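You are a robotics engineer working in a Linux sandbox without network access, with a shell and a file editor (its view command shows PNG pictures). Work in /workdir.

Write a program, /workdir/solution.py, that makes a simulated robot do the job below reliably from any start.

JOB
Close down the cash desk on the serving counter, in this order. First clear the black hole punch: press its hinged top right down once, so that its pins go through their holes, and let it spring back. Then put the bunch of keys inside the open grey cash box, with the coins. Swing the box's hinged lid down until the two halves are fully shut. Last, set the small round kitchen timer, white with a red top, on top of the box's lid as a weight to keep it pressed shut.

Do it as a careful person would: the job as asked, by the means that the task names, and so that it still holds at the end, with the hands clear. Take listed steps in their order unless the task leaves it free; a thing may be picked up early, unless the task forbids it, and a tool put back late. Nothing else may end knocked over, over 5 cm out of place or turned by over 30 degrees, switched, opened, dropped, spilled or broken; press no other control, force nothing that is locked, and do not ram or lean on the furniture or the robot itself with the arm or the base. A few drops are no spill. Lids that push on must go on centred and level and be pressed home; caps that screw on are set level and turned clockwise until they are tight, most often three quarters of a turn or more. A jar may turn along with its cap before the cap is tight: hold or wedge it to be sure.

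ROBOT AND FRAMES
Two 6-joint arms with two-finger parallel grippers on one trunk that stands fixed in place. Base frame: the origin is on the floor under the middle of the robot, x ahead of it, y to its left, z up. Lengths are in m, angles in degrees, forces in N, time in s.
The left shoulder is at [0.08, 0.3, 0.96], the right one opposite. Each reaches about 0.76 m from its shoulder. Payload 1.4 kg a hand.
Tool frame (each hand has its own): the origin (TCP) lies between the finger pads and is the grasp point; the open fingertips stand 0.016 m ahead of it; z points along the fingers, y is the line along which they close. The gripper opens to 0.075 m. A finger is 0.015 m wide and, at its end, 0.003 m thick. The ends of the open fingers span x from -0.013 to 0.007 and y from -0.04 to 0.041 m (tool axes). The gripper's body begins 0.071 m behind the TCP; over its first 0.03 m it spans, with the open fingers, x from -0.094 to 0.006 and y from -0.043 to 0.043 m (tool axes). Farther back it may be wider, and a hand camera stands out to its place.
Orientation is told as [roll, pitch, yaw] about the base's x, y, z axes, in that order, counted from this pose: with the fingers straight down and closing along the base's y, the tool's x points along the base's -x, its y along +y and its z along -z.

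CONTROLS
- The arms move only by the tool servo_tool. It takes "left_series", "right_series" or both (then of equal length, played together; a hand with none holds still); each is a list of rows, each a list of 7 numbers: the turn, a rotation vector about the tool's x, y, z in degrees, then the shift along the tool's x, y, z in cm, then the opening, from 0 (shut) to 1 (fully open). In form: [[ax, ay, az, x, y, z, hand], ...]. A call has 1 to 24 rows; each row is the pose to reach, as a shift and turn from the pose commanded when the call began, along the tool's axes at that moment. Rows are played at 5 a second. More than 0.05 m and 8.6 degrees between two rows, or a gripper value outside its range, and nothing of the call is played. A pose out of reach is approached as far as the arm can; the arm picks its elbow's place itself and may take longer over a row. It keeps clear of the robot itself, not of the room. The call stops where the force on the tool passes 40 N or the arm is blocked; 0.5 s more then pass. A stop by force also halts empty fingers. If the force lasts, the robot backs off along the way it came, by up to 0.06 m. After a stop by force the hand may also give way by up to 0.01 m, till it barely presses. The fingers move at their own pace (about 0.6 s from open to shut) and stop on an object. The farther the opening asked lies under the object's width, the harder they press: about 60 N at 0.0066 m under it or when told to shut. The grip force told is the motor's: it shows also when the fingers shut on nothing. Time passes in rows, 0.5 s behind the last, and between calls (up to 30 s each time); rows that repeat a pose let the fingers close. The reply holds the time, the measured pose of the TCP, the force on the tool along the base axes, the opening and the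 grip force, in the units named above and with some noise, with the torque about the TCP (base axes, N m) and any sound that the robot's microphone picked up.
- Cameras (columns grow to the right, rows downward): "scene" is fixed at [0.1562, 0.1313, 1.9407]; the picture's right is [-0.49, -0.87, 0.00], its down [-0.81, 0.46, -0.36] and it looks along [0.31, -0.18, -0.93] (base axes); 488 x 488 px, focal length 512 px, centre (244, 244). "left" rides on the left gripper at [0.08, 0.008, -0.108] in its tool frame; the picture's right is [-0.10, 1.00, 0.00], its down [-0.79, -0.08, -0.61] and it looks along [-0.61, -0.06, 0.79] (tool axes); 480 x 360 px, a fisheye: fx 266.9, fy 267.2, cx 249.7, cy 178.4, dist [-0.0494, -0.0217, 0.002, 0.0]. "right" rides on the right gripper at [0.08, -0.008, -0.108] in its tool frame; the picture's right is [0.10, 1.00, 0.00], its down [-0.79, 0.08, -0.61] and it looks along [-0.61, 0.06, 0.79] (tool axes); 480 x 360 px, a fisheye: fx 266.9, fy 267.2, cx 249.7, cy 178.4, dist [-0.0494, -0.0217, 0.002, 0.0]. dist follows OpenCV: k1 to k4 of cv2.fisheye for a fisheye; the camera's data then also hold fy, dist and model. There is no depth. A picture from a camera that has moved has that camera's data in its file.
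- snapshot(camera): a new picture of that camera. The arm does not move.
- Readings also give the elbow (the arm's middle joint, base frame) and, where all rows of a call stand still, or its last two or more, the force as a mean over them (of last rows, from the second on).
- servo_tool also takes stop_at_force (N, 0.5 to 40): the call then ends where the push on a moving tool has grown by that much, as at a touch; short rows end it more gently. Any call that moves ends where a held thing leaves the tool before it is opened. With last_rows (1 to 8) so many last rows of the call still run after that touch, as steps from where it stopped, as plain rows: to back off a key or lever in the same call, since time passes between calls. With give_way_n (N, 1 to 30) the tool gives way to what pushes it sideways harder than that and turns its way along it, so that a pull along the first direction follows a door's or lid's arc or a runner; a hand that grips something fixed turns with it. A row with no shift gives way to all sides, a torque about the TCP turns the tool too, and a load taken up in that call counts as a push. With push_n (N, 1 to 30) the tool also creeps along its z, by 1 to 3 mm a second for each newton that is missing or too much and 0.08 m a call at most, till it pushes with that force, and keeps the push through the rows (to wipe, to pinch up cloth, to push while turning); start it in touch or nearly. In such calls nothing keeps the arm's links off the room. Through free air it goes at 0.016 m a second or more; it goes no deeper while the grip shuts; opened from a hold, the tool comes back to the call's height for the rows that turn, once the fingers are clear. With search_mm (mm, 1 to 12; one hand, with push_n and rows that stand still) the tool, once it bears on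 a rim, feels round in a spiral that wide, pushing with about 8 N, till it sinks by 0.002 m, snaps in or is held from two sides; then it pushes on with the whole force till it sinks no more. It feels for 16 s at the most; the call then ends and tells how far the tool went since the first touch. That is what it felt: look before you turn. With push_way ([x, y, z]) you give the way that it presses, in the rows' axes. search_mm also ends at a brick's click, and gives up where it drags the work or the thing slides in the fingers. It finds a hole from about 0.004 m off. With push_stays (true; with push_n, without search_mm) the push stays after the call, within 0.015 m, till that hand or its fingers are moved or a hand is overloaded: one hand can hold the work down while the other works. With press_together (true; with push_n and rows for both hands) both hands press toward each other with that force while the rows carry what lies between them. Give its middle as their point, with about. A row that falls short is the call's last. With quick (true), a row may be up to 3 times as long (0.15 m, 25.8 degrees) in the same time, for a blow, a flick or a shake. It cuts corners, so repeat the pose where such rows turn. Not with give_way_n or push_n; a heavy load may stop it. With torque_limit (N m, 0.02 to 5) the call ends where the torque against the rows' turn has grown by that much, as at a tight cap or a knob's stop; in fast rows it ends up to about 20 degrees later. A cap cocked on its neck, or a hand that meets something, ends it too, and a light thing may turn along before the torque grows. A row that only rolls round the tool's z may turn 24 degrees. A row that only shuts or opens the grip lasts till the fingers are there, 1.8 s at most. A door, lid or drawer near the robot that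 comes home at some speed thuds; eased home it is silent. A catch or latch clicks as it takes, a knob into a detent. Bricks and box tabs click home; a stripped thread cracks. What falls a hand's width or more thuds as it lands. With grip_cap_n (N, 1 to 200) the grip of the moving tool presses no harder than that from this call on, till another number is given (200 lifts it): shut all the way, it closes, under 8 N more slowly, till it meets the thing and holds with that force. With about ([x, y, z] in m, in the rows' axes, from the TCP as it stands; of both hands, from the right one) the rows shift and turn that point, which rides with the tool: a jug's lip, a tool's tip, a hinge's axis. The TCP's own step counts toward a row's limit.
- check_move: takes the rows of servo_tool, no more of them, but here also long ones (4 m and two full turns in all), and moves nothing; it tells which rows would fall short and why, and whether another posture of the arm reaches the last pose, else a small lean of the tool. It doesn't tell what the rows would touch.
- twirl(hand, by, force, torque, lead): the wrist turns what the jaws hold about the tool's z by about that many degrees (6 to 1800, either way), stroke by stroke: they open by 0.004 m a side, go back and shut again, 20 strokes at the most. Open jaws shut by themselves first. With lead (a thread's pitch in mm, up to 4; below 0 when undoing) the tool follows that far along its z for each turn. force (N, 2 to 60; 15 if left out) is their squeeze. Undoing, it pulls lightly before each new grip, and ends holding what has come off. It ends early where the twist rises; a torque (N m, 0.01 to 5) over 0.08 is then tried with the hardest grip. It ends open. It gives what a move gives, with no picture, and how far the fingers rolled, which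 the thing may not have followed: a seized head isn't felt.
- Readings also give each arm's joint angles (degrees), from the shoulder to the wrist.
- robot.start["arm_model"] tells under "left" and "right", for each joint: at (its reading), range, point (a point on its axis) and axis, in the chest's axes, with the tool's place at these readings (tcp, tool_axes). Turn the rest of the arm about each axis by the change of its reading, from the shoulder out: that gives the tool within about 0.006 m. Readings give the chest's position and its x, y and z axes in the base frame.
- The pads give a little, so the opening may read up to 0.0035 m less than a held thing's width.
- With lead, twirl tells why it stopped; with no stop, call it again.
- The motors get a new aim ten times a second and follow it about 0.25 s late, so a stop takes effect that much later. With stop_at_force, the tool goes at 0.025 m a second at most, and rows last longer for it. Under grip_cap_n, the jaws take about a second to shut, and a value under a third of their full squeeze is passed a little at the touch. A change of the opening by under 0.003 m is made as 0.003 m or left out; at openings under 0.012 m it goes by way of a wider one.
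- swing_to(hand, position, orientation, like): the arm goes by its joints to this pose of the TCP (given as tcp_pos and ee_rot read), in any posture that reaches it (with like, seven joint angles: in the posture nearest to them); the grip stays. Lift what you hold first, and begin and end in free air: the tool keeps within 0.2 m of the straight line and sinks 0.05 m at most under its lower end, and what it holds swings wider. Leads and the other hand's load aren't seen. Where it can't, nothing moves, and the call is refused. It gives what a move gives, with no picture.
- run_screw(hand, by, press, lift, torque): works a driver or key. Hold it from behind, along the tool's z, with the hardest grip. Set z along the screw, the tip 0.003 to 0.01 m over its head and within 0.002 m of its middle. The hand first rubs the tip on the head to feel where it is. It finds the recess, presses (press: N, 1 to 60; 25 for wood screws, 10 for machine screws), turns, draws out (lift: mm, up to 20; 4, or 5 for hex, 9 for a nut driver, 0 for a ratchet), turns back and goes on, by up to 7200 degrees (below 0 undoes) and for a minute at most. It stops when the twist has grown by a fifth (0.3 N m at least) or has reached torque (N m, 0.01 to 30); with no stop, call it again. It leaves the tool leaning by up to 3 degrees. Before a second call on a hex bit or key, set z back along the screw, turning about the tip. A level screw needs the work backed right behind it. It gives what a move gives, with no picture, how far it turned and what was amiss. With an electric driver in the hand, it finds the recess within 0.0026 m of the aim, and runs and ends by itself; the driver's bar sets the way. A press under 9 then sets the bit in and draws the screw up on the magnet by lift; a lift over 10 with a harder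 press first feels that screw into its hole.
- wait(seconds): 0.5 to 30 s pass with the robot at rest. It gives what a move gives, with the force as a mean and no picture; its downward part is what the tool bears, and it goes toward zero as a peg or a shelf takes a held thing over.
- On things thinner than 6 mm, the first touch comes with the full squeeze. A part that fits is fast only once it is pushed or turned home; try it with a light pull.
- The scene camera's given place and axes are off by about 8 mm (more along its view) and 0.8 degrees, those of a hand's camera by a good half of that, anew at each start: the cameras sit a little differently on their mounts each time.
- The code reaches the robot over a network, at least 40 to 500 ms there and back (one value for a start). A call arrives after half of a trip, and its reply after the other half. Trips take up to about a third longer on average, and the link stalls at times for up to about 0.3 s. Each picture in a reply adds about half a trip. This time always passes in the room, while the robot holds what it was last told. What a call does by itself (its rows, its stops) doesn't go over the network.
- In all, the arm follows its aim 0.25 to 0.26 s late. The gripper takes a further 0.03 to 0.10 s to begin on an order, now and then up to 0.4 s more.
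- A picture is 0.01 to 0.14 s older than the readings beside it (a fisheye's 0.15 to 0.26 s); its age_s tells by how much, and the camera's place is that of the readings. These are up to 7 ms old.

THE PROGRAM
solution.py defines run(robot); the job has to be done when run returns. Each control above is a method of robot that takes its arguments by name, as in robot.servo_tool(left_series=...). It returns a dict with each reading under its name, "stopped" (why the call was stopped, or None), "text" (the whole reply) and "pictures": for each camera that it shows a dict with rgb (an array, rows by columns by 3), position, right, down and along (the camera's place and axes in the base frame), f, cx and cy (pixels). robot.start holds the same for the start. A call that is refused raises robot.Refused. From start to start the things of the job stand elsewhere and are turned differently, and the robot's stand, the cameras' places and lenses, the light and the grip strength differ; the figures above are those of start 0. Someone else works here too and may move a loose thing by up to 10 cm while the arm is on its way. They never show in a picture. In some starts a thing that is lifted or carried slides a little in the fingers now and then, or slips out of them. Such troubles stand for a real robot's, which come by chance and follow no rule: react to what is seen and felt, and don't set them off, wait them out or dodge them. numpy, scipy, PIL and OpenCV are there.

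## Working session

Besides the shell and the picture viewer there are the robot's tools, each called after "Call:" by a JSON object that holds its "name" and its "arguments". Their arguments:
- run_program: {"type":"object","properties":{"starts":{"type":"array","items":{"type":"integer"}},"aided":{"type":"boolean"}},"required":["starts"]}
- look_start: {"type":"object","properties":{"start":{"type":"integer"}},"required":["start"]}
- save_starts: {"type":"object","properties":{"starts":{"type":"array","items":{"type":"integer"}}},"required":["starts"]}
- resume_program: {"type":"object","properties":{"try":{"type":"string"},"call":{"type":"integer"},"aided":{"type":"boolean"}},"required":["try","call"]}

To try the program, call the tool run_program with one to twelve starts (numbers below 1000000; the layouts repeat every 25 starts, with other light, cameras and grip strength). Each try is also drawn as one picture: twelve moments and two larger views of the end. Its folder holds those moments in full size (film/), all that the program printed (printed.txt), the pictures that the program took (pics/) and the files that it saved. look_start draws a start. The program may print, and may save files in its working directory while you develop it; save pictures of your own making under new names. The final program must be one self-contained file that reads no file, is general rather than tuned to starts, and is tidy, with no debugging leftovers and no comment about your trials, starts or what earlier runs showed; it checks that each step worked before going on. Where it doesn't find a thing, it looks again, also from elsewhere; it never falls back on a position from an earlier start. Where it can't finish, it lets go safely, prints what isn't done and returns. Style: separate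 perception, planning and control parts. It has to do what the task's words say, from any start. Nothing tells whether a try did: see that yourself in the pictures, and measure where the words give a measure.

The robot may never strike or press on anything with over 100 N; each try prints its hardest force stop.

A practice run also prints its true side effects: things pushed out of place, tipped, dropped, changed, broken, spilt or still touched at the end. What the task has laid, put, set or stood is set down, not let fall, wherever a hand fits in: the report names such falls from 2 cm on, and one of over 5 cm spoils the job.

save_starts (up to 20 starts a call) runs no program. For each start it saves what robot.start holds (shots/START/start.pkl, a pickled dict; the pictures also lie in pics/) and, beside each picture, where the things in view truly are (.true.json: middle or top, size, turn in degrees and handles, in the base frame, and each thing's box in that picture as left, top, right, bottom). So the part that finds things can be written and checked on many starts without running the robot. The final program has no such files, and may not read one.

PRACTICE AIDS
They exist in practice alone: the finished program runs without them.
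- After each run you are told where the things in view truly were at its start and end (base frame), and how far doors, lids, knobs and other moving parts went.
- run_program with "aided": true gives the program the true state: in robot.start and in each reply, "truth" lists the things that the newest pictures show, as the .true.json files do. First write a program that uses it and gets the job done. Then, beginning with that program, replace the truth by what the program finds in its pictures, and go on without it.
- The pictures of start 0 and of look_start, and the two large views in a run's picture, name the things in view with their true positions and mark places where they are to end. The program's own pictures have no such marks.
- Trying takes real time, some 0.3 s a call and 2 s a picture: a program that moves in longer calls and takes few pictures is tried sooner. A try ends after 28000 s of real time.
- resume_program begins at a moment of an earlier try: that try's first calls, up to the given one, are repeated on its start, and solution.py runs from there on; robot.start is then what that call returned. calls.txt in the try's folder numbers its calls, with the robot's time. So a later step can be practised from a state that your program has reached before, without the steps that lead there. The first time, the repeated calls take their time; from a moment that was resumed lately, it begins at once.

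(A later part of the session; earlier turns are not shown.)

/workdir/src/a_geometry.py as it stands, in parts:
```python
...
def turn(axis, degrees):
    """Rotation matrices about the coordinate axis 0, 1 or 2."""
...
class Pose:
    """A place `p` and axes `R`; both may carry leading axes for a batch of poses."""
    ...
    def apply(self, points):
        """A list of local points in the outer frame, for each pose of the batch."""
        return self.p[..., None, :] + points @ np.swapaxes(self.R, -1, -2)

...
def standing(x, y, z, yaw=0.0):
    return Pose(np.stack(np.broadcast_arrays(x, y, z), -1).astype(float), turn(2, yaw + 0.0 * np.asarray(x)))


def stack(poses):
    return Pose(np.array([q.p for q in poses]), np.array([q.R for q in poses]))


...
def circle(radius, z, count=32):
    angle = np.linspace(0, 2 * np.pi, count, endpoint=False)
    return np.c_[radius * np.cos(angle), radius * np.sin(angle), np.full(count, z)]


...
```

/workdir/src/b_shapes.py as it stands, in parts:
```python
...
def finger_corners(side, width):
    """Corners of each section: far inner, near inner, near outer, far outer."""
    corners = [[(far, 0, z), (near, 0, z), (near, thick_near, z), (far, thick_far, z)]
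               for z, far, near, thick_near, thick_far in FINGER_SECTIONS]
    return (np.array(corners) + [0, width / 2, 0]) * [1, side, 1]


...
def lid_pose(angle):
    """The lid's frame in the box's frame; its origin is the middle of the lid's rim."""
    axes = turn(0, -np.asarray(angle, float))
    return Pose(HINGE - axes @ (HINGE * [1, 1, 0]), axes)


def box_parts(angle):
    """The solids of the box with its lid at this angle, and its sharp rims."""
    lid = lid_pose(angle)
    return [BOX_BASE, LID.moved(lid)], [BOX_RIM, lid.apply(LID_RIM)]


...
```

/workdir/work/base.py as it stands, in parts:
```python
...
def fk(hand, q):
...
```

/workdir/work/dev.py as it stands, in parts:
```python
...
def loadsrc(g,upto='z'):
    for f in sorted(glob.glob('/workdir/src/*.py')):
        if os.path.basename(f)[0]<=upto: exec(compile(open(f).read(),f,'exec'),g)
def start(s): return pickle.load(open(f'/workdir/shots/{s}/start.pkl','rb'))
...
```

```bash
cd /workdir; cat work/e1.py work/e2.py work/e3.py; cat work/cal_box.py work/cal_fing.py; cat shots/0/pics/000_scene.true.json | head -c 2500; ls runs/005_start14 runs/005_start14/film; cat runs/005_start14/printed.txt | cut -c1-220
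```

```text
def truth(r):
    o={}
    for t in r['truth'] if isinstance(r['truth'],list) else r['truth']['things']:
        if 'centre' in t: o[t['name']]=t
    return o
def run(robot):
    g=Rig(robot)
    T=truth(robot.start)
    for h in SIDE:
        p,R=g.pose(h)
        g.line(h,p+[-0.02,0,0.12],orient(0,15))
    g.snap('scene')
    pu=np.array(T['hole punch']['centre']); ke=np.array(T['bunch of keys']['centre']); ti=np.array(T['kitchen timer']['centre'])
    # punch views
    for d,t in (((-0.06,0,0.15),25),((-0.06,0,0.09),20),((-0.10,0,0.05),20)):
        g.line('left',pu+d,orient(0,t)); g.snap('left')
    g.line('left',pu+(-0.06,0.05,0.10),orient(0,20))
    g.line('left',pu+(-0.02,0.11,0.06),orient(0,20,-70)); g.snap('left')
    g.line('left',pu+(-0.06,0.05,0.12),orient(0,20))
    for d,t in (((-0.04,0,0.12),20),((-0.05,0,0.06),25)):
        g.line('left',ti+d,orient(-20,t)); g.snap('left')
    g.line('left',ti+(-0.1,0,0.13),orient(-40,40)); g.snap('left')
    for d,t in (((-0.0,0,0.15),20),((0,0,0.08),10),((0,0,0.04),5)):
        g.line('right',ke+d,orient(0,t)); g.snap('right')
    g.line('right',ke+(0,0,0.16),orient(0,25))
    g.line('right',(0.55,-0.3,1.05),orient(20,45,60)); g.snap('right')
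    g.line('right',(0.62,-0.27,1.05),orient(10,55,80)); g.snap('right')
    g.line('right',(0.45,-0.3,1.1),orient(20,45,0))
    # hands look at each other
    g.line('left',(0.36,0.14,1.12),orient(-60,60,0))
    g.line('right',(0.42,-0.06,1.13),orient(35,70,0)); g.snap('left'); g.snap('right'); g.snap('scene')
    g.line('right',(0.42,-0.06,1.13),orient(35,70,90)); g.snap('left'); g.snap('scene')
    g.line('right',(0.42,-0.06,1.13),orient(35,70,90),opening=0,hold=4); g.snap('left'); g.snap('right'); g.snap('scene')
    g.save()
def truth(r):
    o={}
    for t in r.get('truth',[]):
        if 'centre' in t: o[t['name']]=t
    return o
def run(robot):
    g=Rig(robot)
    T=truth(robot.start)
    def st(names,c='scene'):
        g.snap(c); t=truth(g.log[-1][1]); print('   ',[(n,t[n].get('now'),t[n]['centre'],t[n].get('yaw'),t[n].get('tilt')) for n in names if n in t])
    for h in SIDE:
        p,R=g.pose(h)
        g.line(h,p+[-0.03,0,0.12],orient(0,15),opening=0)
    H=np.array(T['hole punch lever']['handles'][0])
    R=orient(0,12)
    tip=lambda P,R: np.array(P)-0.016*R[:,2]
    g.line('left',tip(H+(0.003,0,0.03),R),R)
    g.line('left',tip(H+(0.003,0,0.012),R),R); g.snap('left')
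    for k in range(10):
        p,R=g.pose('left')
        r=g.follow('left',[(p+(0,0,-0.003),R)]+[(p+(0,0,-0.006),R)]*3)
        st(['hole punch lever','hole punch'],'left')
        if r['stopped']: break
    g.line('left',tip(H+(-0.1,0.03,0.1),R),R)
    lid=T['cash box lid']; pv=np.array(lid['pivot']); ax=np.array(lid['axis']); b=np.cross(ax,[0,0,1.]); b/=np.linalg.norm(b)
    def P(a,d,n):
        a=np.radians(a); return pv+d*(-b*np.cos(a)+np.array([0,0,np.sin(a)]))+n*(b*np.sin(a)+np.array([0,0,np.cos(a)]))
    R=orient(35,50)
    g.line('right',(0.28,-0.27,1.07),orient(10,40))
    g.line('right',tip(P(115,0.14,0.04),R),R); g.snap('right')
    for a in (108,103,98,92,85,78,70,60,50,40,30,20,10,3,-2):
        g.line('right',tip(P(a,0.14,0.04),R),R,step=0.008,hold=2)
        st(['cash box lid','cash box'])
    p,R=g.pose('right')
    g.line('right',p+(-0.08,0,0.08),R); g.snap('right')
    g.line('right',p+(-0.15,-0.08,0.05),R); g.snap('right'); g.snap('scene')
    g.save()
def truth(r):
    o={}
    for t in r.get('truth',[]):
        if 'centre' in t: o[t['name']]=t
    return o
def run(robot):
    g=Rig(robot); g.open['right']=0
    def ang(c='scene'):
        g.snap(c); return truth(g.log[-1][1]).get('cash box lid',{}).get('now')
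    a0=ang()
    for k in range(12):
        p,R=g.pose('right')
        r=g.follow('right',[(p+(0.003,0,0),R)])
        A=[ang()]
        while A[-1]>1 and len(A)<30 and (len(A)<2 or A[-1]<A[-2]): A.append(ang())
        print(r['clock'],A)
        if A[-1]<1: break
    print(robot.wait(seconds=0.5)['text'][-100:])
from dev import *; loadsrc(globals())
np.set_printoptions(precision=1,suppress=True,linewidth=200)
def tool(r,h): return Pose(np.array(r[h+'_tcp_pos']),Rotation.from_euler('xyz',r[h+'_ee_rot'],degrees=True).as_matrix()@FINGERS_DOWN)
def hview(r,h):
    v=View(r['pictures'][h]); T=tool(r,h)
    v.cover([s.moved(T) for s in finger_solids(r[h+'_width'])+[PALM]],12)
    rows,cols=np.indices(v.blind.shape); v.blind|=np.hypot(cols-v.centre[0],rows-v.centre[1])>268
    return v,T
def fitbox(v,c,box,ang,spread,E=None,blurs=EdgeMap.BLURS):
    E=E or EdgeMap(v,v.log_colours(),0.03)
    P,D=visible_edges(*box_parts(ang),box.inverse().at(v.pose.p),0.008)
    def poses(x):
        Rm=from_rotvec(x[...,:3]); return Pose(c+x[...,3:6]+Rm@(box.p-c),Rm@box.R)
    x=search(lambda x,b:E.response(poses(x),P,D,b).mean(1),spread,blurs,prior=0.003)
    q=poses(x); ok=v.sees(q.apply(P))
    return q,x,E.response(poses(x[None]),P,D)[0][ok].mean(),ok.mean(),E,P
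def data():
    out=[]
    for n,ids in ((4,((5,'left'),(7,'left'),(15,'left'),(17,'left'),(19,'left'),(21,'right'),(23,'right'),(28,'right'),(34,'left'))),(5,((29,'right'),(61,'right'),(63,'right')))):
        L=log(n)
        for i,h in ids:
            r=L[i-1][1]; v,T=hview(r,h)
            box=standing(0.507,-0.05,.88,-93) if n==4 else standing(0.528,-0.107,.88,96)
            out.append((v,T,box,0 if i>60 else 105))
    return out
if __name__=='__main__':
    ims=[]
    for v,T,box,ang in data():
        t=time.time(); q,x,s,seen,E,P=fitbox(v,T.p,box,ang,[2.5,2.5,2.5,.005,.005,.005])
        print(x[:3],x[3:]*1000,round(s,2),round(seen,2),round(time.time()-t,1))
        im=dots(v,q.apply(P),1.25); b=cv2.resize(v.blind.astype(np.uint8),im.shape[1::-1]); im[cv2.Canny(b*255,1,2)>0]=(255,0,0)
        ims.append(im[::-1,::-1])
    show(ims,3)
from bundle import *
def lines(s,w):
    t0,t1,t2,z1,z2,f0,f1,f2,zt=s; P=[];D=[]
    for sd in (1,-1):
        c=np.array([(f2,0,-.035),(f1,0,-.005),(f0,0,zt),(.007,0.0005,zt),(.007,t0,zt-.003),(.007,t1,z1),(.007,t2,z2)])*[1,sd,1]+[0,sd*w/2,0]
        yield c[::sd]
def make(s,w):
    def f(eye,sp):
        o=[sample_line(c,sp) for c in lines(s,w)]
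        return np.vstack([a for a,b in o]),np.vstack([b for a,b in o])
    return f
s0=[.002,.0072,.0215,-.015,-.047,-.004,-.022,-.041,.0155]
items=[]
for s in range(0,40,2):
    d=start(s)
    for h in ('left','right'):
        v=View(d['pictures'][h]); v.pose=tool(d,h).inverse()@v.pose
        items.append(dict(v=v,img=v.log_colours(),pose=poser(np.zeros(3),standing(0,0,0)),x=np.zeros(6),spread=[.4,.4,.4,.0025,.0025,.0025],arg=.075,sp=.002))
for I in items:
    v=I['v']; E=EdgeMap(v,I['img'],.03); P,D=make(s0,.075)(0,.002)
    I['x']=search(lambda x,b:E.response(I['pose'](x),P,D,b).mean(1),I['spread'],prior=.003)
s=bundle(items,make,s0,[.001,.002,.002,.003,.003,.003,.003,.003,.001],5,3.0)
X=np.array([I['x'] for I in items])*[1,1,1,1e3,1e3,1e3]; print(X[::2].mean(0),X[1::2].mean(0),X.std(0),np.abs(X).max(0))
ims=[]
for I in items[:6]:
    q=I['pose'](I['x']); ims.append(dots(I['v'],q.apply(make(s,.075)(0,.003)[0]),1.7,gamma=.6)[220:500,110:710])
show(ims,3,'b')
a=cv2.imread('a.png');b=cv2.imread('b.png');cv2.imwrite('a.png',np.vstack([a,b]))
{"time_s": 0.0, "things": [{"name": "hole punch lever", "centre": [0.51, 0.26, 0.938], "handles": [[0.483, 0.26, 0.952]], "moves": "turns", "axis": [0.0, -1.0, 0.0], "pivot": [0.549, 0.26, 0.914], "now": -0.0, "shut_open": [0.0, 16.0], "box": [76, 285, 136, 333]}, {"name": "bunch of keys", "centre": [0.481, -0.286, 0.883], "size": [0.07, 0.064, 0.007], "yaw": 82.0, "tilt": 0, "foot_top_z": [0.88, 0.887], "box": [321, 206, 352, 230]}, {"name": "cash box", "top": [0.507, -0.05, 0.884], "size": [0.229, 0.147], "yaw": -93.0}, {"name": "cash box lid", "centre": [0.637, -0.056, 1.014], "handles": [[0.643, -0.057, 1.1]], "moves": "turns", "axis": [0.05, 1.0, 0.0], "pivot": [0.593, -0.054, 0.934], "now": 105.0, "shut_open": [0.0, 105.0], "box":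 [148, 127, 274, 233]}, {"name": "kitchen timer", "centre": [0.489, 0.132, 0.897], "size": [0.062, 0.062, 0.034], "yaw": -92.0, "tilt": 0, "foot_top_z": [0.88, 0.914], "box": [158, 290, 185, 312]}, {"name": "hole punch", "centre": [0.52, 0.26, 0.899], "size": [0.115, 0.105, 0.038], "yaw": -90.0, "tilt": 0, "foot_top_z": [0.88, 0.918], "box": [76, 281, 144, 343]}, {"name": "coin", "centre": [0.484, -0.126, 0.885], "size": [0.024, 0.024, 0.002], "yaw": -109.0, "tilt": 0, "foot_top_z": [0.884, 0.886], "box": [271, 240, 282, 251]}, {"name": "dial", "centre": [0.489, 0.132, 0.928], "moves": "turns", "axis": [0.0, 0.0, -1.0], "pivot": [0.489, 0.132, 0.919], "now": 0.0, "shut_open": [0.0, 355.0], "box": [153, 277, 184, 308]}, {"name": "coin", "centre": [0.483, -0.076, 0.885], "size": [0.024, 0.024, 0.002], "yaw": -69.0, "tilt": 0, "foot_top_z": [0.884, 0.886], "box": [251, 251, 262, 262]}, {"name": "coin", "centre": [0.534, -0.124, 0.885], "size": [0.024, 0.024, 0.002], "yaw": 91.0, "tilt": 0, "foot_top_z": [0.884, 0.886], "box": [259, 223, 270, 233]}, {"name": "coin", "centre": [0.533, -0.074, 0.885], "size": [0.024, 0.024, 0.002], "yaw": 131.0, "tilt": 0, "foot_top_z": [0.884, 0.886], "box": [240, 233, 251, 243]}, {"name": "cash box", "centre": [0.507, -0.05, 0.906], "size": [0.25, 0.168, 0.053], "yaw": -93.0, "tilt": 0, "foot_top_z": [0.88, 0.933], "box": [173, 191, 310, 305]}, {"name": "coin", "centre": [0.481, -0.026, 0.885], "size": [0.024, 0.024, 0.002], "yaw": -29.0, "tilt": 0, "foot_top_z": [0.884, 0.886], "box": [231, 262, 243, 272]}, {"name": "coin", "centre": [0.48, 0.024, 0.885], "size": [0.024, 0.024, 0.002], "yaw": 11.0, "tilt": 0, "foot_top_z": [0.884, 0.886], "box": [211, 272, 223, 283]}, {"name": "card reader cancruns/005_start14:
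calls.txt
film
film.png
log.pkl
pics
printed.txt
solution.py

runs/005_start14/film:
00_0s.png
01_13s.png
02_24s.png
03_37s.png
04_39s.png
05_43s.png
06_50s.png
07_54s.png
08_59s.png
09_63s.png
10_67s.png
11_73s.png
1 move  ([0.2771, 0.3002, 1.0028], [-0.1, -14.3, 0.0], 'F', [3.0, -1.6, 1.1], 0.0, 37.6)
2 move  ([0.2759, -0.3026, 1.002], [-0.2, -14.6, 0.2], 'F', [-2.8, -0.6, -4.3], 0.0, 38.9)
3 move  ([0.4823, 0.2104, 1.0036], [-0.4, -13.0, 0.0], 'F', [-10.1, 1.6, -6.2], 0.0, 38.1)
4 move  ([0.4829, 0.2111, 0.9812], [0.2, -11.6, 0.0], 'F', [-3.9, 0.7, -1.0], 0.0, 37.5)
6 move  ([0.4841, 0.2111, 0.9731], [0.2, -11.3, 0.0], 'F', [5.3, -0.8, 3.6], 0.0, 37.4)
    [('hole punch lever', 0.2, [0.51, 0.21, 0.938], None, None), ('hole punch', None, [0.52, 0.21, 0.899], -90.0, 0)]
8 move  ([0.484, 0.2113, 0.9727], [0.1, -11.9, 0.1], 'F', [5.3, -1.2, 5.9], 0.0, 38.2)
    [('hole punch lever', 0.4, [0.509, 0.21, 0.938], None, None), ('hole punch', None, [0.52, 0.21, 0.899], -90.0, 0)]
10 move  ([0.483, 0.2115, 0.9705], [0.0, -12.1, 0.1], 'F', [3.2, 0.6, 6.1], 0.0, 37.2)
    [('hole punch lever', 2.0, [0.509, 0.21, 0.937], None, None), ('hole punch', None, [0.52, 0.21, 0.899], -90.0, 0)]
12 move  ([0.482, 0.2112, 0.9679], [0.0, -12.2, 0.1], 'F', [3.9, -1.0, 7.5], 0.0, 37.7)
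    [('hole punch lever', 3.6, [0.508, 0.21, 0.935], None, None), ('hole punch', None, [0.52, 0.21, 0.899], -90.0, 0)]
14 move  ([0.4809, 0.2111, 0.9652], [0.0, -12.3, 0.1], 'F', [3.2, -0.3, 9.7], 0.0, 37.8)
    [('hole punch lever', 5.5, [0.508, 0.21, 0.934], None, None), ('hole punch', None, [0.52, 0.21, 0.899], -90.0, 0)]
16 move  ([0.4799, 0.2115, 0.9626], [-0.1, -12.3, 0.1], 'F', [3.3, -0.4, 10.5], 0.0, 37.6)
    [('hole punch lever', 7.4, [0.507, 0.21, 0.933], None, None), ('hole punch', None, [0.52, 0.21, 0.899], -90.0, 0)]
18 move  ([0.4791, 0.212, 0.9595], [-0.2, -12.4, 0.1], 'F', [3.3, -1.2, 11.6], 0.0, 37.5)
    [('hole punch lever', 9.5, [0.506, 0.21, 0.931], None, None), ('hole punch', None, [0.52, 0.21, 0.899], -90.0, 0)]
20 move  ([0.4787, 0.2115, 0.9588], [-0.3, -12.8, 0.1], 'F', [0.8, 0.5, 11.6], 0.0, 38.4)
    [('hole punch lever', 10.0, [0.506, 0.21, 0.931], None, None), ('hole punch', None, [0.52, 0.21, 0.899], -90.0, 0)]
22 move  ([0.4775, 0.2114, 0.9553], [-0.3, -12.8, 0.1], 'F', [1.2, 0.4, 13.7], 0.0, 37.9)
    [('hole punch lever', 12.1, [0.505, 0.21, 0.929], None, None), ('hole punch', None, [0.52, 0.21, 0.899], -90.0, 0)]
24 move  ([0.4766, 0.2116, 0.952], [-0.3, -12.9, 0.1], 'F', [-0.1, -0.1, 15.0], 0.0, 37.6)
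    [('hole punch lever', 14.4, [0.505, 0.21, 0.927], None, None), ('hole punch', None, [0.52, 0.21, 0.899], -90.0, 0)]
26 move  ([0.3901, 0.2369, 1.0309], [0.3, -10.9, 0.2], 'F', [2.7, -1.4, 0.0], 0.0, 37.8)
27 move  ([0.2778, -0.2706, 1.0724], [0.1, -40.0, 9.6], 'F', [1.0, -1.3, 1.8], 0.0, 38.8)
28 move  ([0.3369, -0.1354, 1.0531], [0.1, -49.5, 34.6], 'F', [0.8, -2.1, 1.7], 0.0, 39.5)
30 move  ([0.3511, -0.1278, 1.064], [-0.2, -50.7, 35.5], 'F', [-1.9, -0.6, -3.2], 0.0, 39.4)
    [('cash box lid', 105.0, [0.399, -0.121, 1.014], None, None), ('cash box', None, [0.528, -0.107, 0.906], 96.0, 0)]
32 move  ([0.3618, -0.1314, 1.0719], [-0.1, -50.2, 35.2], 'F', [-2.5, -0.4, -2.6], 0.0, 39.4)
    [('cash box lid', 105.0, [0.399, -0.121, 1.014], None, None), ('cash box', None, [0.528, -0.107, 0.906], 96.0, 0)]
34 move  ([0.3674, -0.1296, 1.0741], [0.9, -49.0, 34.8], 'F', [-3.8, -0.4, -3.1], 0.0, 39.9)
    [('cash box lid', 104.5, [0.399, -0.121, 1.014], None, None), ('cash box', None, [0.528, -0.107, 0.907], 96.0, 0)]
36 move  ([0.3863, -0.1284, 1.0819], [0.4, -49.3, 34.8], 'F', [-3.5, -1.5, -2.6], 0.0, 39.2)
    [('cash box lid', 97.2, [0.41, -0.12, 1.019], None, None), ('cash box', None, [0.528, -0.107, 0.907], 96.0, 0)]
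38 move  ([0.4059, -0.1264, 1.0893], [-0.4, -50.0, 34.9], 'F', [-4.0, 0.2, -2.3], 0.0, 39.7)
    [('cash box lid', 89.7, [0.421, -0.118, 1.023], None, None), ('cash box', None, [0.528, -0.107, 0.907], 96.0, 0)]
40 move  ([0.4226, -0.1256, 1.0909], [0.0, -50.6, 35.1], 'F', [-2.2, -1.1, -2.1], 0.0, 39.0)
    [('cash box lid', 83.7, [0.43, -0.117, 1.025], None, None), ('cash box', None, [0.528, -0.107, 0.907], 96.0, 0)]
42 move  ([0.444, -0.1191, 1.0919], [-0.4, -50.5, 35.5], 'F', [-3.4, -0.8, -2.3], 0.0, 39.0)
    [('cash box lid', 75.8, [0.443, -0.116, 1.025], None, None), ('cash box', None, [0.528, -0.107, 0.906], 96.0, 0)]
44 move  ([0.4666, -0.1209, 1.0845], [-0.1, -49.9, 34.8], 'F', [-2.6, -1.6, -2.2], 0.0, 39.8)
    ['heard: click']
    [('cash box lid', -0.0, [0.53, -0.107, 0.956], None, None), ('cash box', None, [0.528, -0.107, 0.906], 96.0, 0)]
46 move  ([0.4912, -0.1156, 1.0781], [-0.4, -49.9, 34.8], 'F', [-4.3, -0.7, -2.6], 0.0, 38.9)
    [('cash box lid', -0.0, [0.53, -0.107, 0.956], None, None), ('cash box', None, [0.528, -0.107, 0.906], 96.0, 0)]
48 move  ([0.5122, -0.114, 1.0663], [0.0, -50.2, 35.1], 'F', [-4.9, -1.1, -1.7], 0.0, 39.3)
    [('cash box lid', -0.0, [0.53, -0.107, 0.956], None, None), ('cash box', None, [0.528, -0.107, 0.906], 96.0, 0)]
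50 move  ([0.5324, -0.112, 1.0496], [0.1, -50.3, 35.1], 'F', [-4.5, -1.0, -0.8], 0.0, 39.2)
    [('cash box lid', -0.0, [0.53, -0.107, 0.956], None, None), ('cash box', None, [0.528, -0.107, 0.906], 96.0, 0)]
52 move  ([0.5495, -0.1097, 1.0309], [0.2, -49.7, 34.9], 'F', [-3.9, -1.5, -1.2], 0.0, 39.2)
    [('cash box lid', -0.0, [0.53, -0.107, 0.956], None, None), ('cash box', None, [0.528, -0.107, 0.906], 96.0, 0)]
54 move  ([0.5653, -0.1072, 1.0143], [-0.2, -50.6, 35.2], 'F', [-0.3, 0.8, 2.0], 0.0, 39.3)
    [('cash box lid', -0.0, [0.53, -0.107, 0.956], None, None), ('cash box', None, [0.528, -0.107, 0.906], 96.0, 0)]
56 move  ([0.5696, -0.1085, 0.9913], [-0.1, -50.3, 35.1], 'F', [1.5, 0.3, 2.5], 0.0, 39.0)
    [('cash box lid', -0.0, [0.53, -0.107, 0.956], None, None), ('cash box', None, [0.528, -0.107, 0.906], 96.0, 0)]
58 move  ([0.5723, -0.1079, 0.9794], [-0.1, -50.3, 35.0], 'F', [-0.4, 0.7, 1.5], 0.0, 39.7)
    [('cash box lid', -0.0, [0.53, -0.107, 0.956], None, None), ('cash box', None, [0.528, -0.107, 0.906], 96.0, 0)]
60 move  ([0.4975, -0.1064, 1.0516], [-0.4, -50.0, 35.6], 'F', [4.9, 0.1, 2.8], 0.0, 39.5)
62 move  ([0.4198, -0.1889, 1.032], [0.4, -49.8, 34.4], 'F', [2.2, 0.7, 0.7], 0.0, 38.9)
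```

View /workdir/start0/pics/000_scene.png

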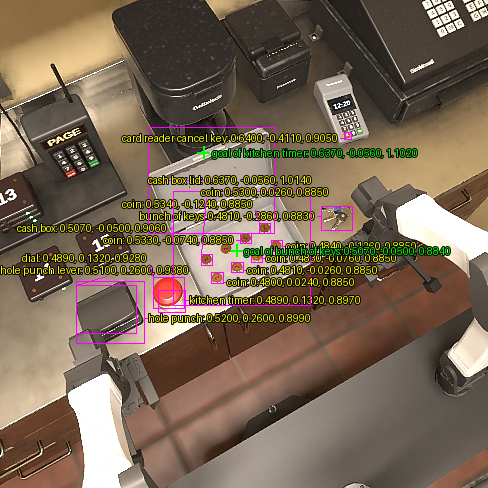

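```bash
cd /workdir; python3 work/sheet.py 4 4 400; ls runs/004_start0/pics | grep png | tr '\n' ' '
```

```text
000_left.png 000_right.png 000_scene.png 003_scene.png 005_left.png 007_left.png 010_left.png 013_left.png 017_left.png 019_left.png 022_left.png 024_right.png 026_right.png 029_right.png 033_right.png 035_right.png 040_left.png 041_right.png 042_scene.png 044_left.png 045_scene.png 047_left.png 048_right.png 049_scene.png 
```

View /workdir/work/a.png

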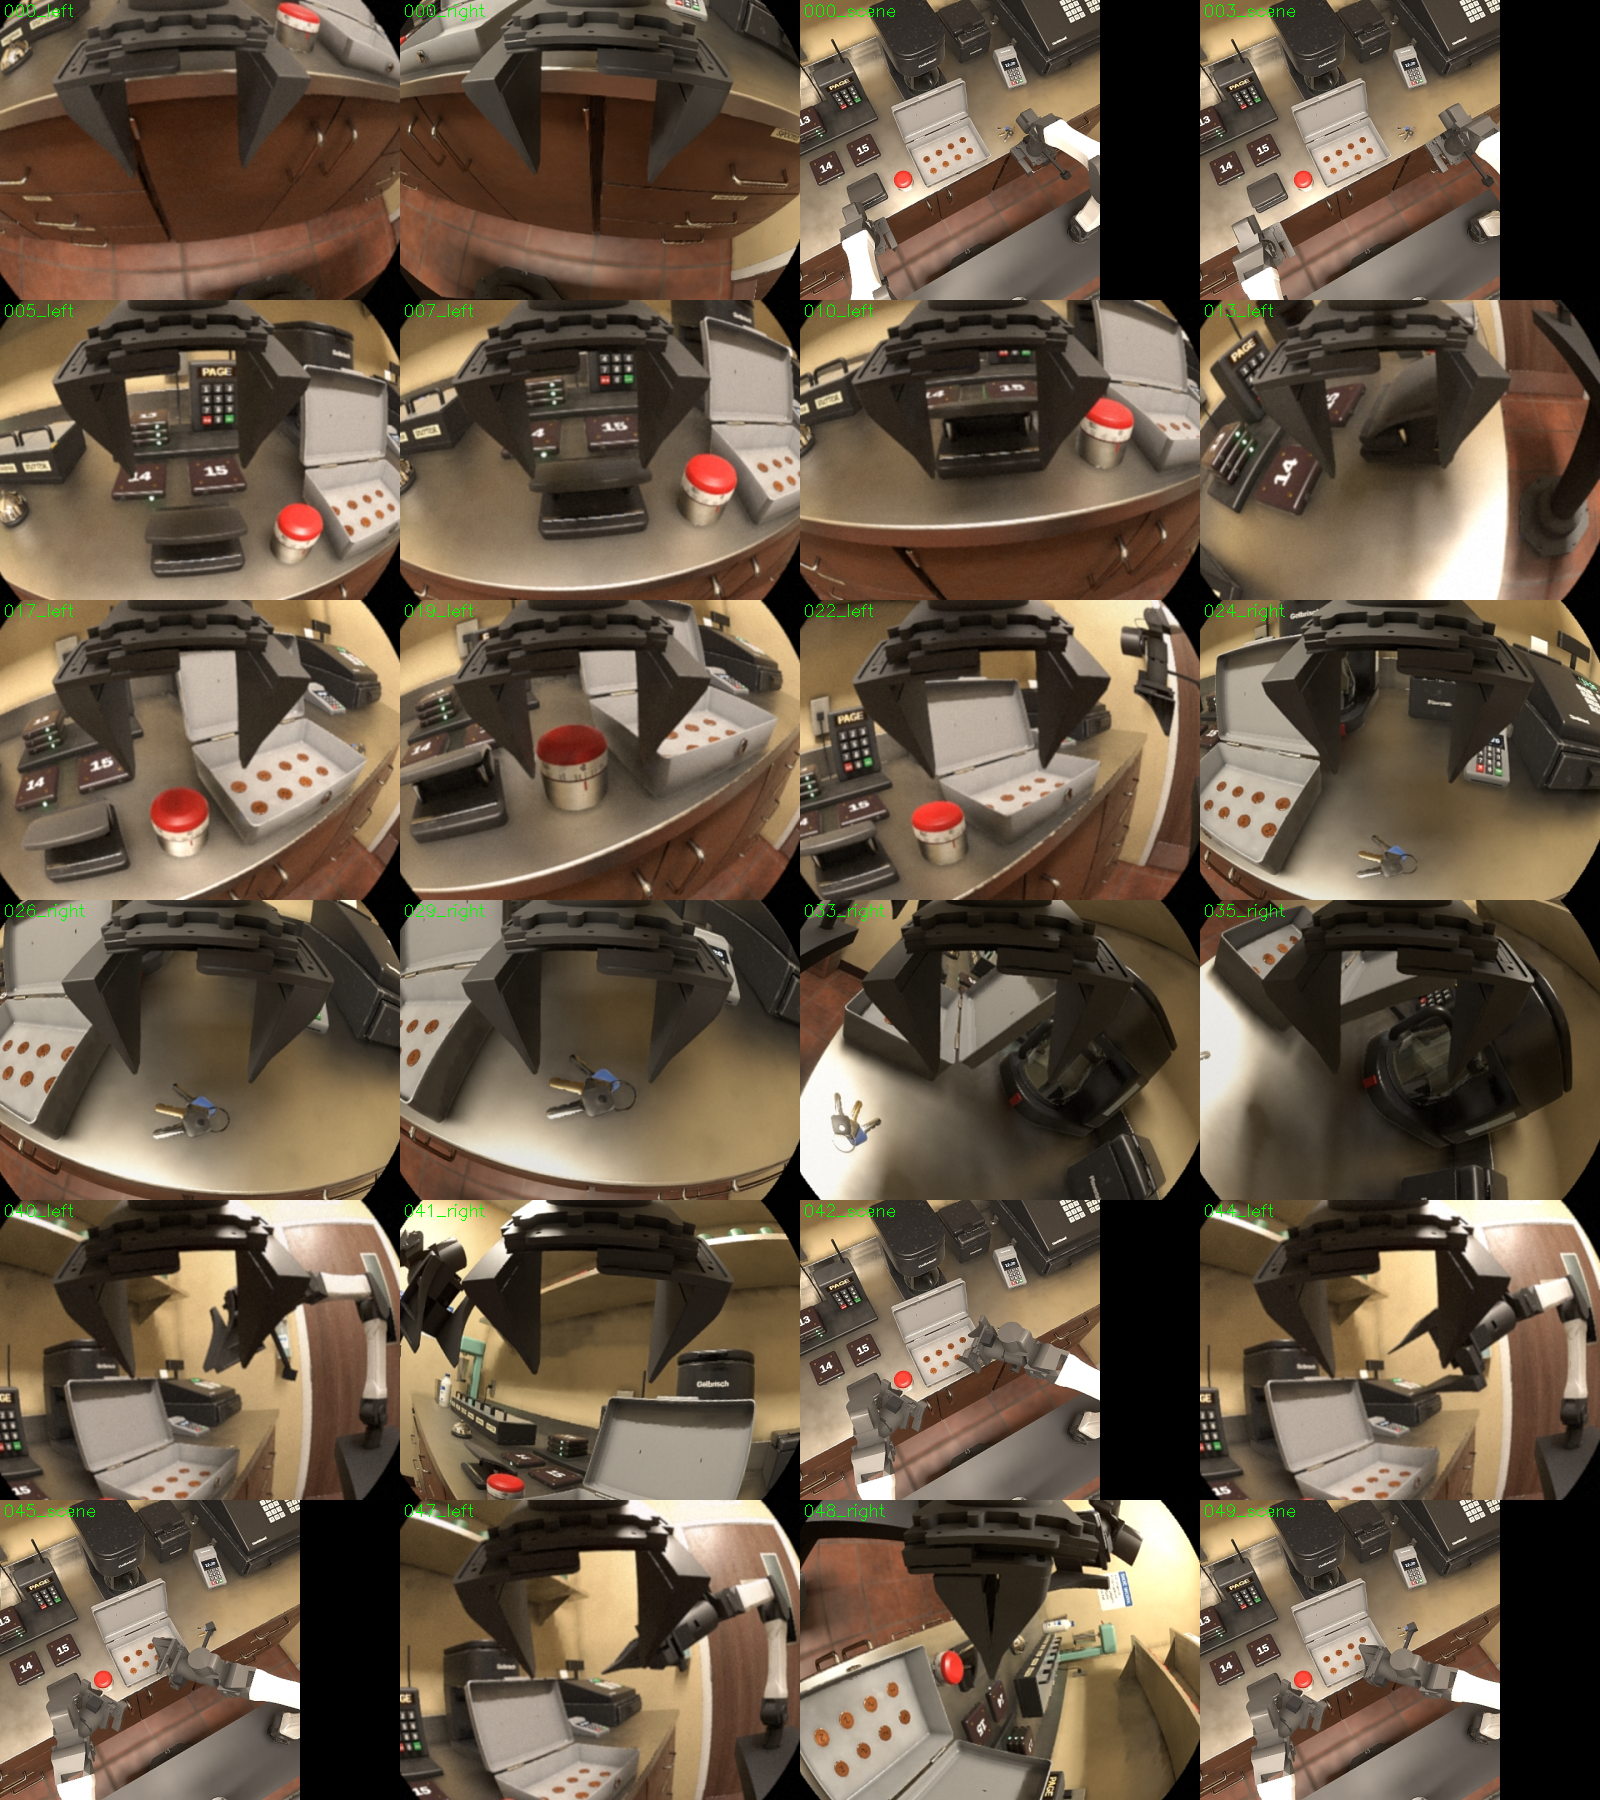

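View /workdir/runs/005_start14/film.png

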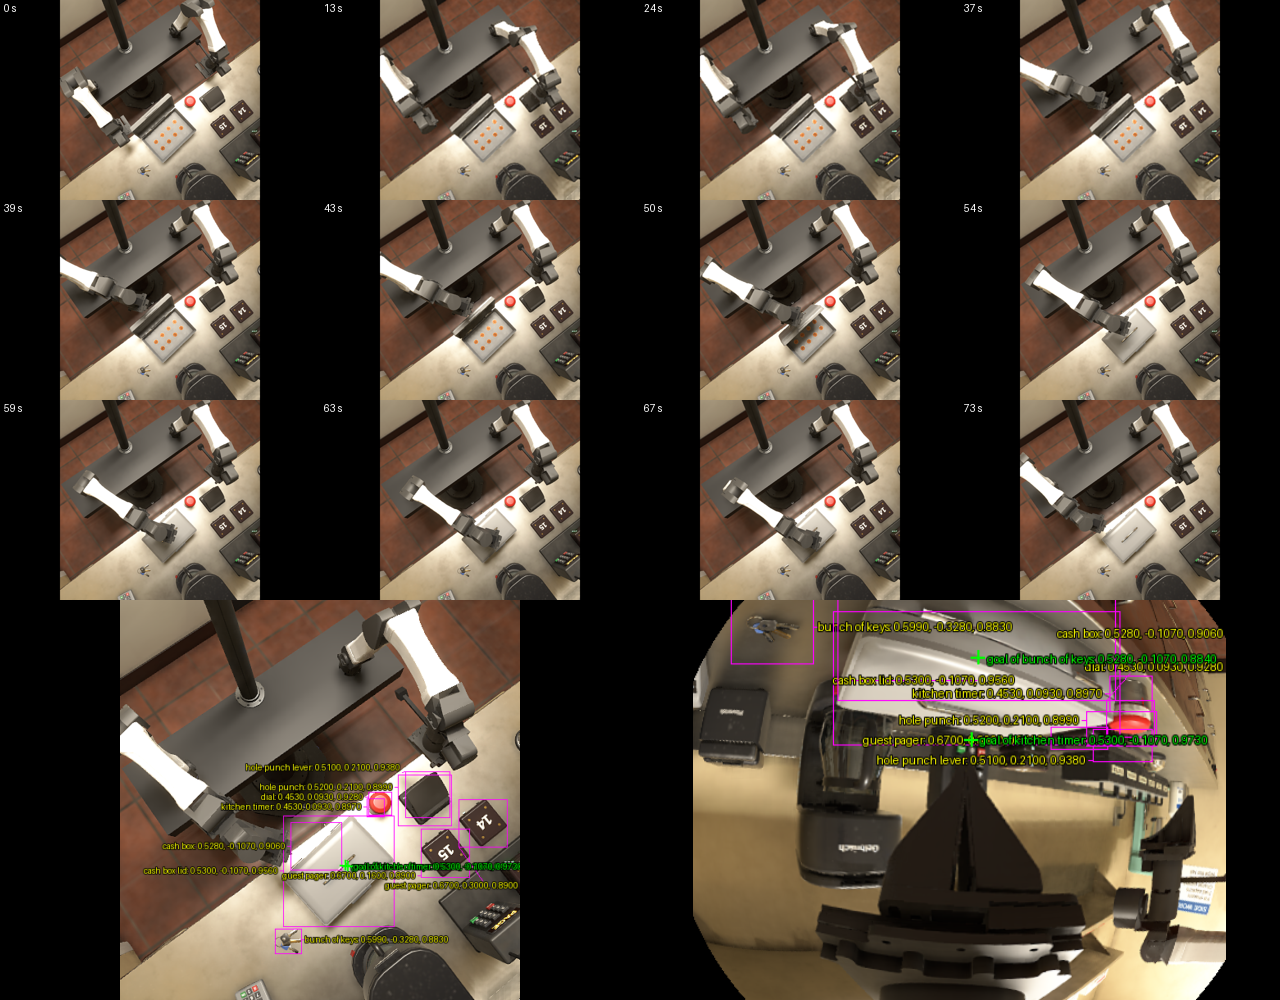

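```bash
cd /workdir; cat > src/e_planning.py <<'EOF'


# ======================================================================================
# Planning
# ======================================================================================

SIDES = {"left": 1.0, "right": -1.0}
SHOULDER_OUT, UPPER_ARM, FOREARM, WRIST_LINK = 0.02, 0.26395, 0.25224, 0.074
ELBOW_OFFSET = 13.76
WRIST_IN_TOOL = np.array([-0.0425, 0.0, -0.1667])
JOINT_RANGE = np.array([[-100, 100], [-60, 118], [ELBOW_OFFSET + 12, 172], [-88, 88], [-88, 88], [-118, 118]])
JOINT_LEVERS = np.array([0.45, 0.4, 0.35, 0.25, 0.18, 0.1]) * np.pi / 180

# Balls that cover the hand behind its fingers: x, y, z in the tool frame and radius.
HAND_BALLS = np.array([(x, y, -0.085, 0.021) for x in (-0.08, -0.056, -0.032, -0.008) for y in (-0.03, 0.0, 0.03)]
                      + [(-0.0425, 0.0, z, 0.036) for z in (-0.115, -0.145)]
                      + [(x, 0.0, -0.125, 0.015) for x in (0.0, 0.02, 0.04, 0.06)]
                      + [(0.09, y, -0.114, 0.022) for y in (-0.008, 0.008)])
ARM_RADII = np.array([0.04] * 7 + [0.037] * 2 + [0.035] * 2)


def finger_points(width):
    """Points along the fingers' edges, by finger (+y first), from the tips on."""
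    corners = np.array([finger_corners(side, width) for side in (1, -1)])
    levels = [a + t * (b - a) for a, b in zip(corners.swapaxes(0, 1), corners.swapaxes(0, 1)[1:]) for t in (0, 1 / 3, 2 / 3)]
    return np.concatenate(levels + [corners[:, -1]], axis=1)


@dataclass
class Block:
    """An obstacle: a box with rounded upright edges, or only the wall round it."""
    pose: Pose
    half: tuple
    radius: float = 0.0
    hollow: bool = False

    def distance(self, points):
        x, y, z = np.moveaxis(np.abs((points - self.pose.p) @ self.pose.R) - self.half, -1, 0)
        across = corner_distance(x + self.radius, y + self.radius) - self.radius
        return corner_distance(np.abs(across + 0.003) - 0.003 if self.hollow else across, z)


def corner_distance(a, b):
    return np.hypot(np.maximum(a, 0), np.maximum(b, 0)) + np.minimum(np.maximum(a, b), 0)


def slab(xs, ys, zs):
    bounds = np.array([xs, ys, zs], float)
    return Block(Pose(bounds.mean(1), np.eye(3)), np.diff(bounds)[:, 0] / 2)


def upright_block(pose, half, height, radius=0.011, hollow=False):
    return Block(pose @ standing(0, 0, height / 2), (*half, height / 2), radius, hollow)


class ArmModel:
    """An arm's kinematics and body, with what is known of the error of its readings."""

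    def __init__(self, hand):
        self.hand = hand
        self.base = np.array([0.06, 0.3 * SIDES[hand], 0.96])
        self.skew = np.eye(3)
        self.offset = np.zeros(3)

    def true(self, read):
        return Pose(read.p + self.offset, self.skew @ read.R)

    def read(self, true):
        return Pose(true.p - self.offset, self.skew.T @ true.R)

    def bearing(self, point):
        return np.degrees(np.arctan2(point[..., 1] - self.base[1], point[..., 0] - self.base[0]))

    def joints(self, pose):
        pose = self.read(pose)
        wrist = pose.at(WRIST_IN_TOOL)
        pan = self.bearing(wrist)
        m = turn(2, -pan) @ pose.R @ FINGERS_DOWN
        pitch = np.arctan2(m[..., 0, 2], m[..., 2, 2]) + np.pi
        out = np.linalg.norm((wrist - self.base)[..., :2], axis=-1) - SHOULDER_OUT - WRIST_LINK * np.sin(pitch)
        up = wrist[..., 2] - self.base[2] - WRIST_LINK * np.cos(pitch)
        bend = np.arccos(np.clip((out ** 2 + up ** 2 - UPPER_ARM ** 2 - FOREARM ** 2) / (2 * UPPER_ARM * FOREARM), -1, 1))
        lift = np.arctan2(out, up) - np.arctan2(FOREARM * np.sin(bend), UPPER_ARM + FOREARM * np.cos(bend))
        elbow = bend + np.radians(ELBOW_OFFSET)
        return np.degrees(np.stack([np.radians(pan), lift, elbow, pitch - lift - elbow, np.arcsin(np.clip(-m[..., 1, 2], -1, 1)),
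                                    np.arctan2(m[..., 1, 0], m[..., 1, 1])], -1))

    def slack(self, pose):
        """By how many degrees the joints stay inside their ranges; below zero out of reach."""
        joints = self.joints(pose)
        return np.minimum(joints - JOINT_RANGE[:, 0], JOINT_RANGE[:, 1] - joints).min(-1)

    def _links(self, joints):
        pan, lift, elbow, pitch, yaw, roll = np.moveaxis(joints, -1, 0)
        upper, fore, last = (turn(2, pan) @ turn(1, a) for a in (lift, lift + elbow - ELBOW_OFFSET, lift + elbow + pitch))
        middle = self.base + SHOULDER_OUT * turn(2, pan)[..., 0] + UPPER_ARM * upper[..., 2]
        wrist = middle + FOREARM * fore[..., 2] + WRIST_LINK * last[..., 2]
        axes = last @ FINGERS_DOWN @ turn(0, yaw) @ turn(2, roll) @ FINGERS_DOWN
        balls = [middle + t * FOREARM * fore[..., 2] for t in np.linspace(0, 1, 7)]
        balls += [wrist - t * last[..., 2] for t in (0.037, 0.0)] + [wrist - t * last[..., 0] for t in (0.03, 0.06)]
        return self.true(Pose(wrist - axes @ WRIST_IN_TOOL, axes)), np.stack(balls, -2) + self.offset

    def pose(self, joints):
        return self._links(joints)[0]

    def clearance(self, pose, width, blocks, touchable=(), load=None):
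        """The least gap between arm and obstacles. The fingers and their load may meet what is `touchable`."""
        body = np.concatenate([pose.apply(HAND_BALLS[:, :3]), self._links(self.joints(pose))[1]], -2)
        radii = np.r_[HAND_BALLS[:, 3], ARM_RADII]
        ends = finger_points(width).reshape(-1, 3)
        ends = pose.apply(ends if load is None else np.vstack([ends, load]))
        gaps = [(block.distance(body) - radii).min(-1) for block in (*blocks, *touchable)]
        return np.min(gaps + [block.distance(ends).min(-1) for block in blocks], axis=0)


@dataclass
class Desk:
    """Where the things of the job are believed to be. All that lies behind them counts as taken."""
    box: Pose = None
    lid: float = LID_OPEN
    punch: Pose = None
    timer: Pose = None
    keys: Pose = None
    back: float = 0.5

    def extend(self):
        """Move the back of the free room behind every thing that has been seen."""
        shapes = ((self.box, np.vstack([part.points for part in box_parts(self.lid)[0]])), (self.punch, PUNCH_BASE.points),
                  (self.timer, TIMER.points), (self.keys, circle(0.04, 0.0)))
        self.back = max([self.back] + [pose.apply(points)[:, 0].max() + 0.03 for pose, points in shapes if pose is not None])

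    def lid_block(self, angle):
        return upright_block(self.box @ lid_pose(angle), BOX_HALF, LID_THICK)

    def blocks(self, *without):
        lid = self.box @ lid_pose(self.lid)
        blocks = {
            "counter": slab((0.0, 2), (-2, 2), (0, COUNTER_Z)),
            "back": slab((self.back, 2), (-2, 2), (0, 2)),
            "robot": slab((-1, 0.14), (-0.1, 0.1), (0, 2)),
            "walls": upright_block(self.box, BOX_HALF, BOX_RIM_Z, hollow=True),
            "lid": self.lid_block(self.lid),
            "handle": upright_block(lid, HANDLE_HALF, LID_THICK + 0.011, 0.004),
        }
        if self.punch is not None:
            blocks["punch"] = upright_block(self.punch, (0.0525, 0.0575), 0.075)
        if self.timer is not None:
            blocks["timer"] = upright_block(self.timer, (TIMER_RADIUS,) * 2, TIMER_HEIGHT, TIMER_RADIUS)
        return [block for name, block in blocks.items() if name not in without]

    def only(self, *names):
        return [block for name, block in self._named().items() if name in names]


def joint_path(corners, count):
    """`count` joint vectors along each leg between the corners (batch, corner, joint)."""
    t = np.linspace(0, 1, count + 1)[1:, None]
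    legs = corners[..., :-1, None, :] + t * np.diff(corners, axis=-2)[..., None, :]
    return legs.reshape(*corners.shape[:-2], -1, 6)


def plan_route(arm, start, goal, width, blocks, load=None, wanted=0.03):
    """Joint corners of a way through free air, or None. Near its ends it may be as tight as they are."""
    ends = stack([start, goal])
    first, last = arm.joints(ends)
    gap_first, gap_last = arm.clearance(ends, width, blocks, load=load)

    def shortfall(corners):
        poses = arm.pose(joint_path(corners, 20))
        allowed = np.minimum(gap_first + 0.25 * np.linalg.norm(poses.p - start.p, axis=-1),
                             gap_last + 0.25 * np.linalg.norm(poses.p - goal.p, axis=-1))
        return (np.minimum(allowed - 0.003, wanted) - arm.clearance(poses, width, blocks, load=load)).max(-1)

    direct = np.array([first, last])
    if shortfall(direct) <= 0:
        return direct
    for vias in (1, 2, 2, 3, 3):
        count = 1500
        share = np.sort(RNG.uniform(-0.1, 1.1, (count, vias, 1)), axis=1).clip(0, 1)
        middle = first + share * (last - first) + RNG.normal(size=(count, vias, 6)) * [12, 14, 14, 20, 15, 20] * RNG.uniform(0.3, 1.5, (count, 1, 1))
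        middle = (middle + [0, -8, -4, 0, 0, 0]).clip(JOINT_RANGE[:, 0] + 3, JOINT_RANGE[:, 1] - 3)
        corners = np.concatenate([np.tile(first, (count, 1, 1)), middle, np.tile(last, (count, 1, 1))], axis=1)
        corners = corners[arm.clearance(arm.pose(middle), width, blocks, load=load).min(1) > wanted]
        corners = corners[np.argsort(np.linalg.norm(np.diff(corners, axis=1) * JOINT_LEVERS, axis=-1).sum(1))]
        for batch in np.array_split(corners, 1 + len(corners) // 40):
            free = np.flatnonzero(shortfall(batch) <= 0) if len(batch) else []
            if len(free):
                return batch[free[0]]
    return None
EOF
python3 - <<'EOF'
import re
p='/workdir/src/e_planning.py'; s=open(p).read()
s=s.replace('''    def blocks(self, *without):
        lid = self.box @ lid_pose(self.lid)
''','''    def _named(self):
        lid = self.box @ lid_pose(self.lid)
''').replace('''        return [block for name, block in blocks.items() if name not in without]
''','''        return blocks

    def blocks(self, *without):
        return [block for name, block in self._named().items() if name not in without]
''')
open(p,'w').write(s)
EOF
cat > work/t_kin.py <<'EOF'
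from dev import *; loadsrc(globals(),'e')
import base
for h in SIDES:
    a=ArmModel(h); q=RNG.uniform(JOINT_RANGE[:,0]*0+[-60,0,40,-80,-80,-110],[60,70,130,80,80,110],(1000,6))
    P=a.pose(q); p,R=base.fk(h,np.radians(q)); print(abs(P.p-p).max(),abs(P.R-R).max(),np.median(abs(a.joints(P)-q).max(1)),(abs(a.joints(P)-q).max(1)>1e-3).mean())
print(a._links(np.array([0,7.9,118.2,53.5,0,0.])))
r=start(0); print({k:v for k,v in r.items() if k not in('pictures','text','arm_model')})
EOF
cd work; OMP_NUM_THREADS=1 python3 t_kin.py
```

```text
6.661338147750939e-16 9.332812300755222e-16 3.197442310920451e-14 0.008
6.661338147750939e-16 8.881784197001252e-16 3.375077994860476e-14 0.011
(Pose(p=array([ 0.30876793, -0.3       ,  0.88457721]), R=array([[-0.99997563,  0.        ,  0.00698126],
       [ 0.        ,  1.        ,  0.        ],
       [-0.00698126,  0.        , -0.99997563]])), array([[ 0.11627849, -0.3       ,  1.22144497],
       [ 0.15516316, -0.3       ,  1.20546549],
       [ 0.19404783, -0.3       ,  1.189486  ],
       [ 0.2329325 , -0.3       ,  1.17350651],
       [ 0.27181717, -0.3       ,  1.15752702],
       [ 0.31070184, -0.3       ,  1.14154754],
       [ 0.34958651, -0.3       ,  1.12556805],
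       [ 0.34984482, -0.3       ,  1.08856895],
       [ 0.35010312, -0.3       ,  1.05156985],
       [ 0.38010239, -0.3       ,  1.05177929],
       [ 0.41010166, -0.3       ,  1.05198873]]))
{'stopped': None, 'clock': 0.0, 'left_tcp_pos': [0.3069, 0.2999, 0.8857], 'left_ee_rot': [0.3, -0.3, -0.6], 'left_contact_force': [0.5, -0.3, 0.7], 'left_wrist_torque': [0.0, 0.01, -0.02], 'left_width': 0.075, 'left_grip_force': 0.0, 'left_joint angles': [0.3, 7.8, 0.0, 118.2, 53.7, 90.3, -0.3], 'left_elbow': [0.1159, 0.3, 1.222], 'right_tcp_pos': [0.3083, -0.3002, 0.885], 'right_ee_rot': [-0.3, -0.6, 0.5], 'right_contact_force': [0.6, 0.2, -0.3], 'right_wrist_torque': [-0.01, 0.01, 0.0], 'right_width': 0.075, 'right_grip_force': 0.2, 'right_joint angles': [0.2, 7.9, 0.0, 118.2, 53.3, 90.3, -0.3], 'right_elbow': [0.1159, -0.3, 1.222], 'chest position': [-0.0001, -0.0001, 0.9598], 'chest axes': [[1.0, 0.0, 0.0], [0.0, 1.0, 0.0], [0.0, 0.0, 1.0]]}
```

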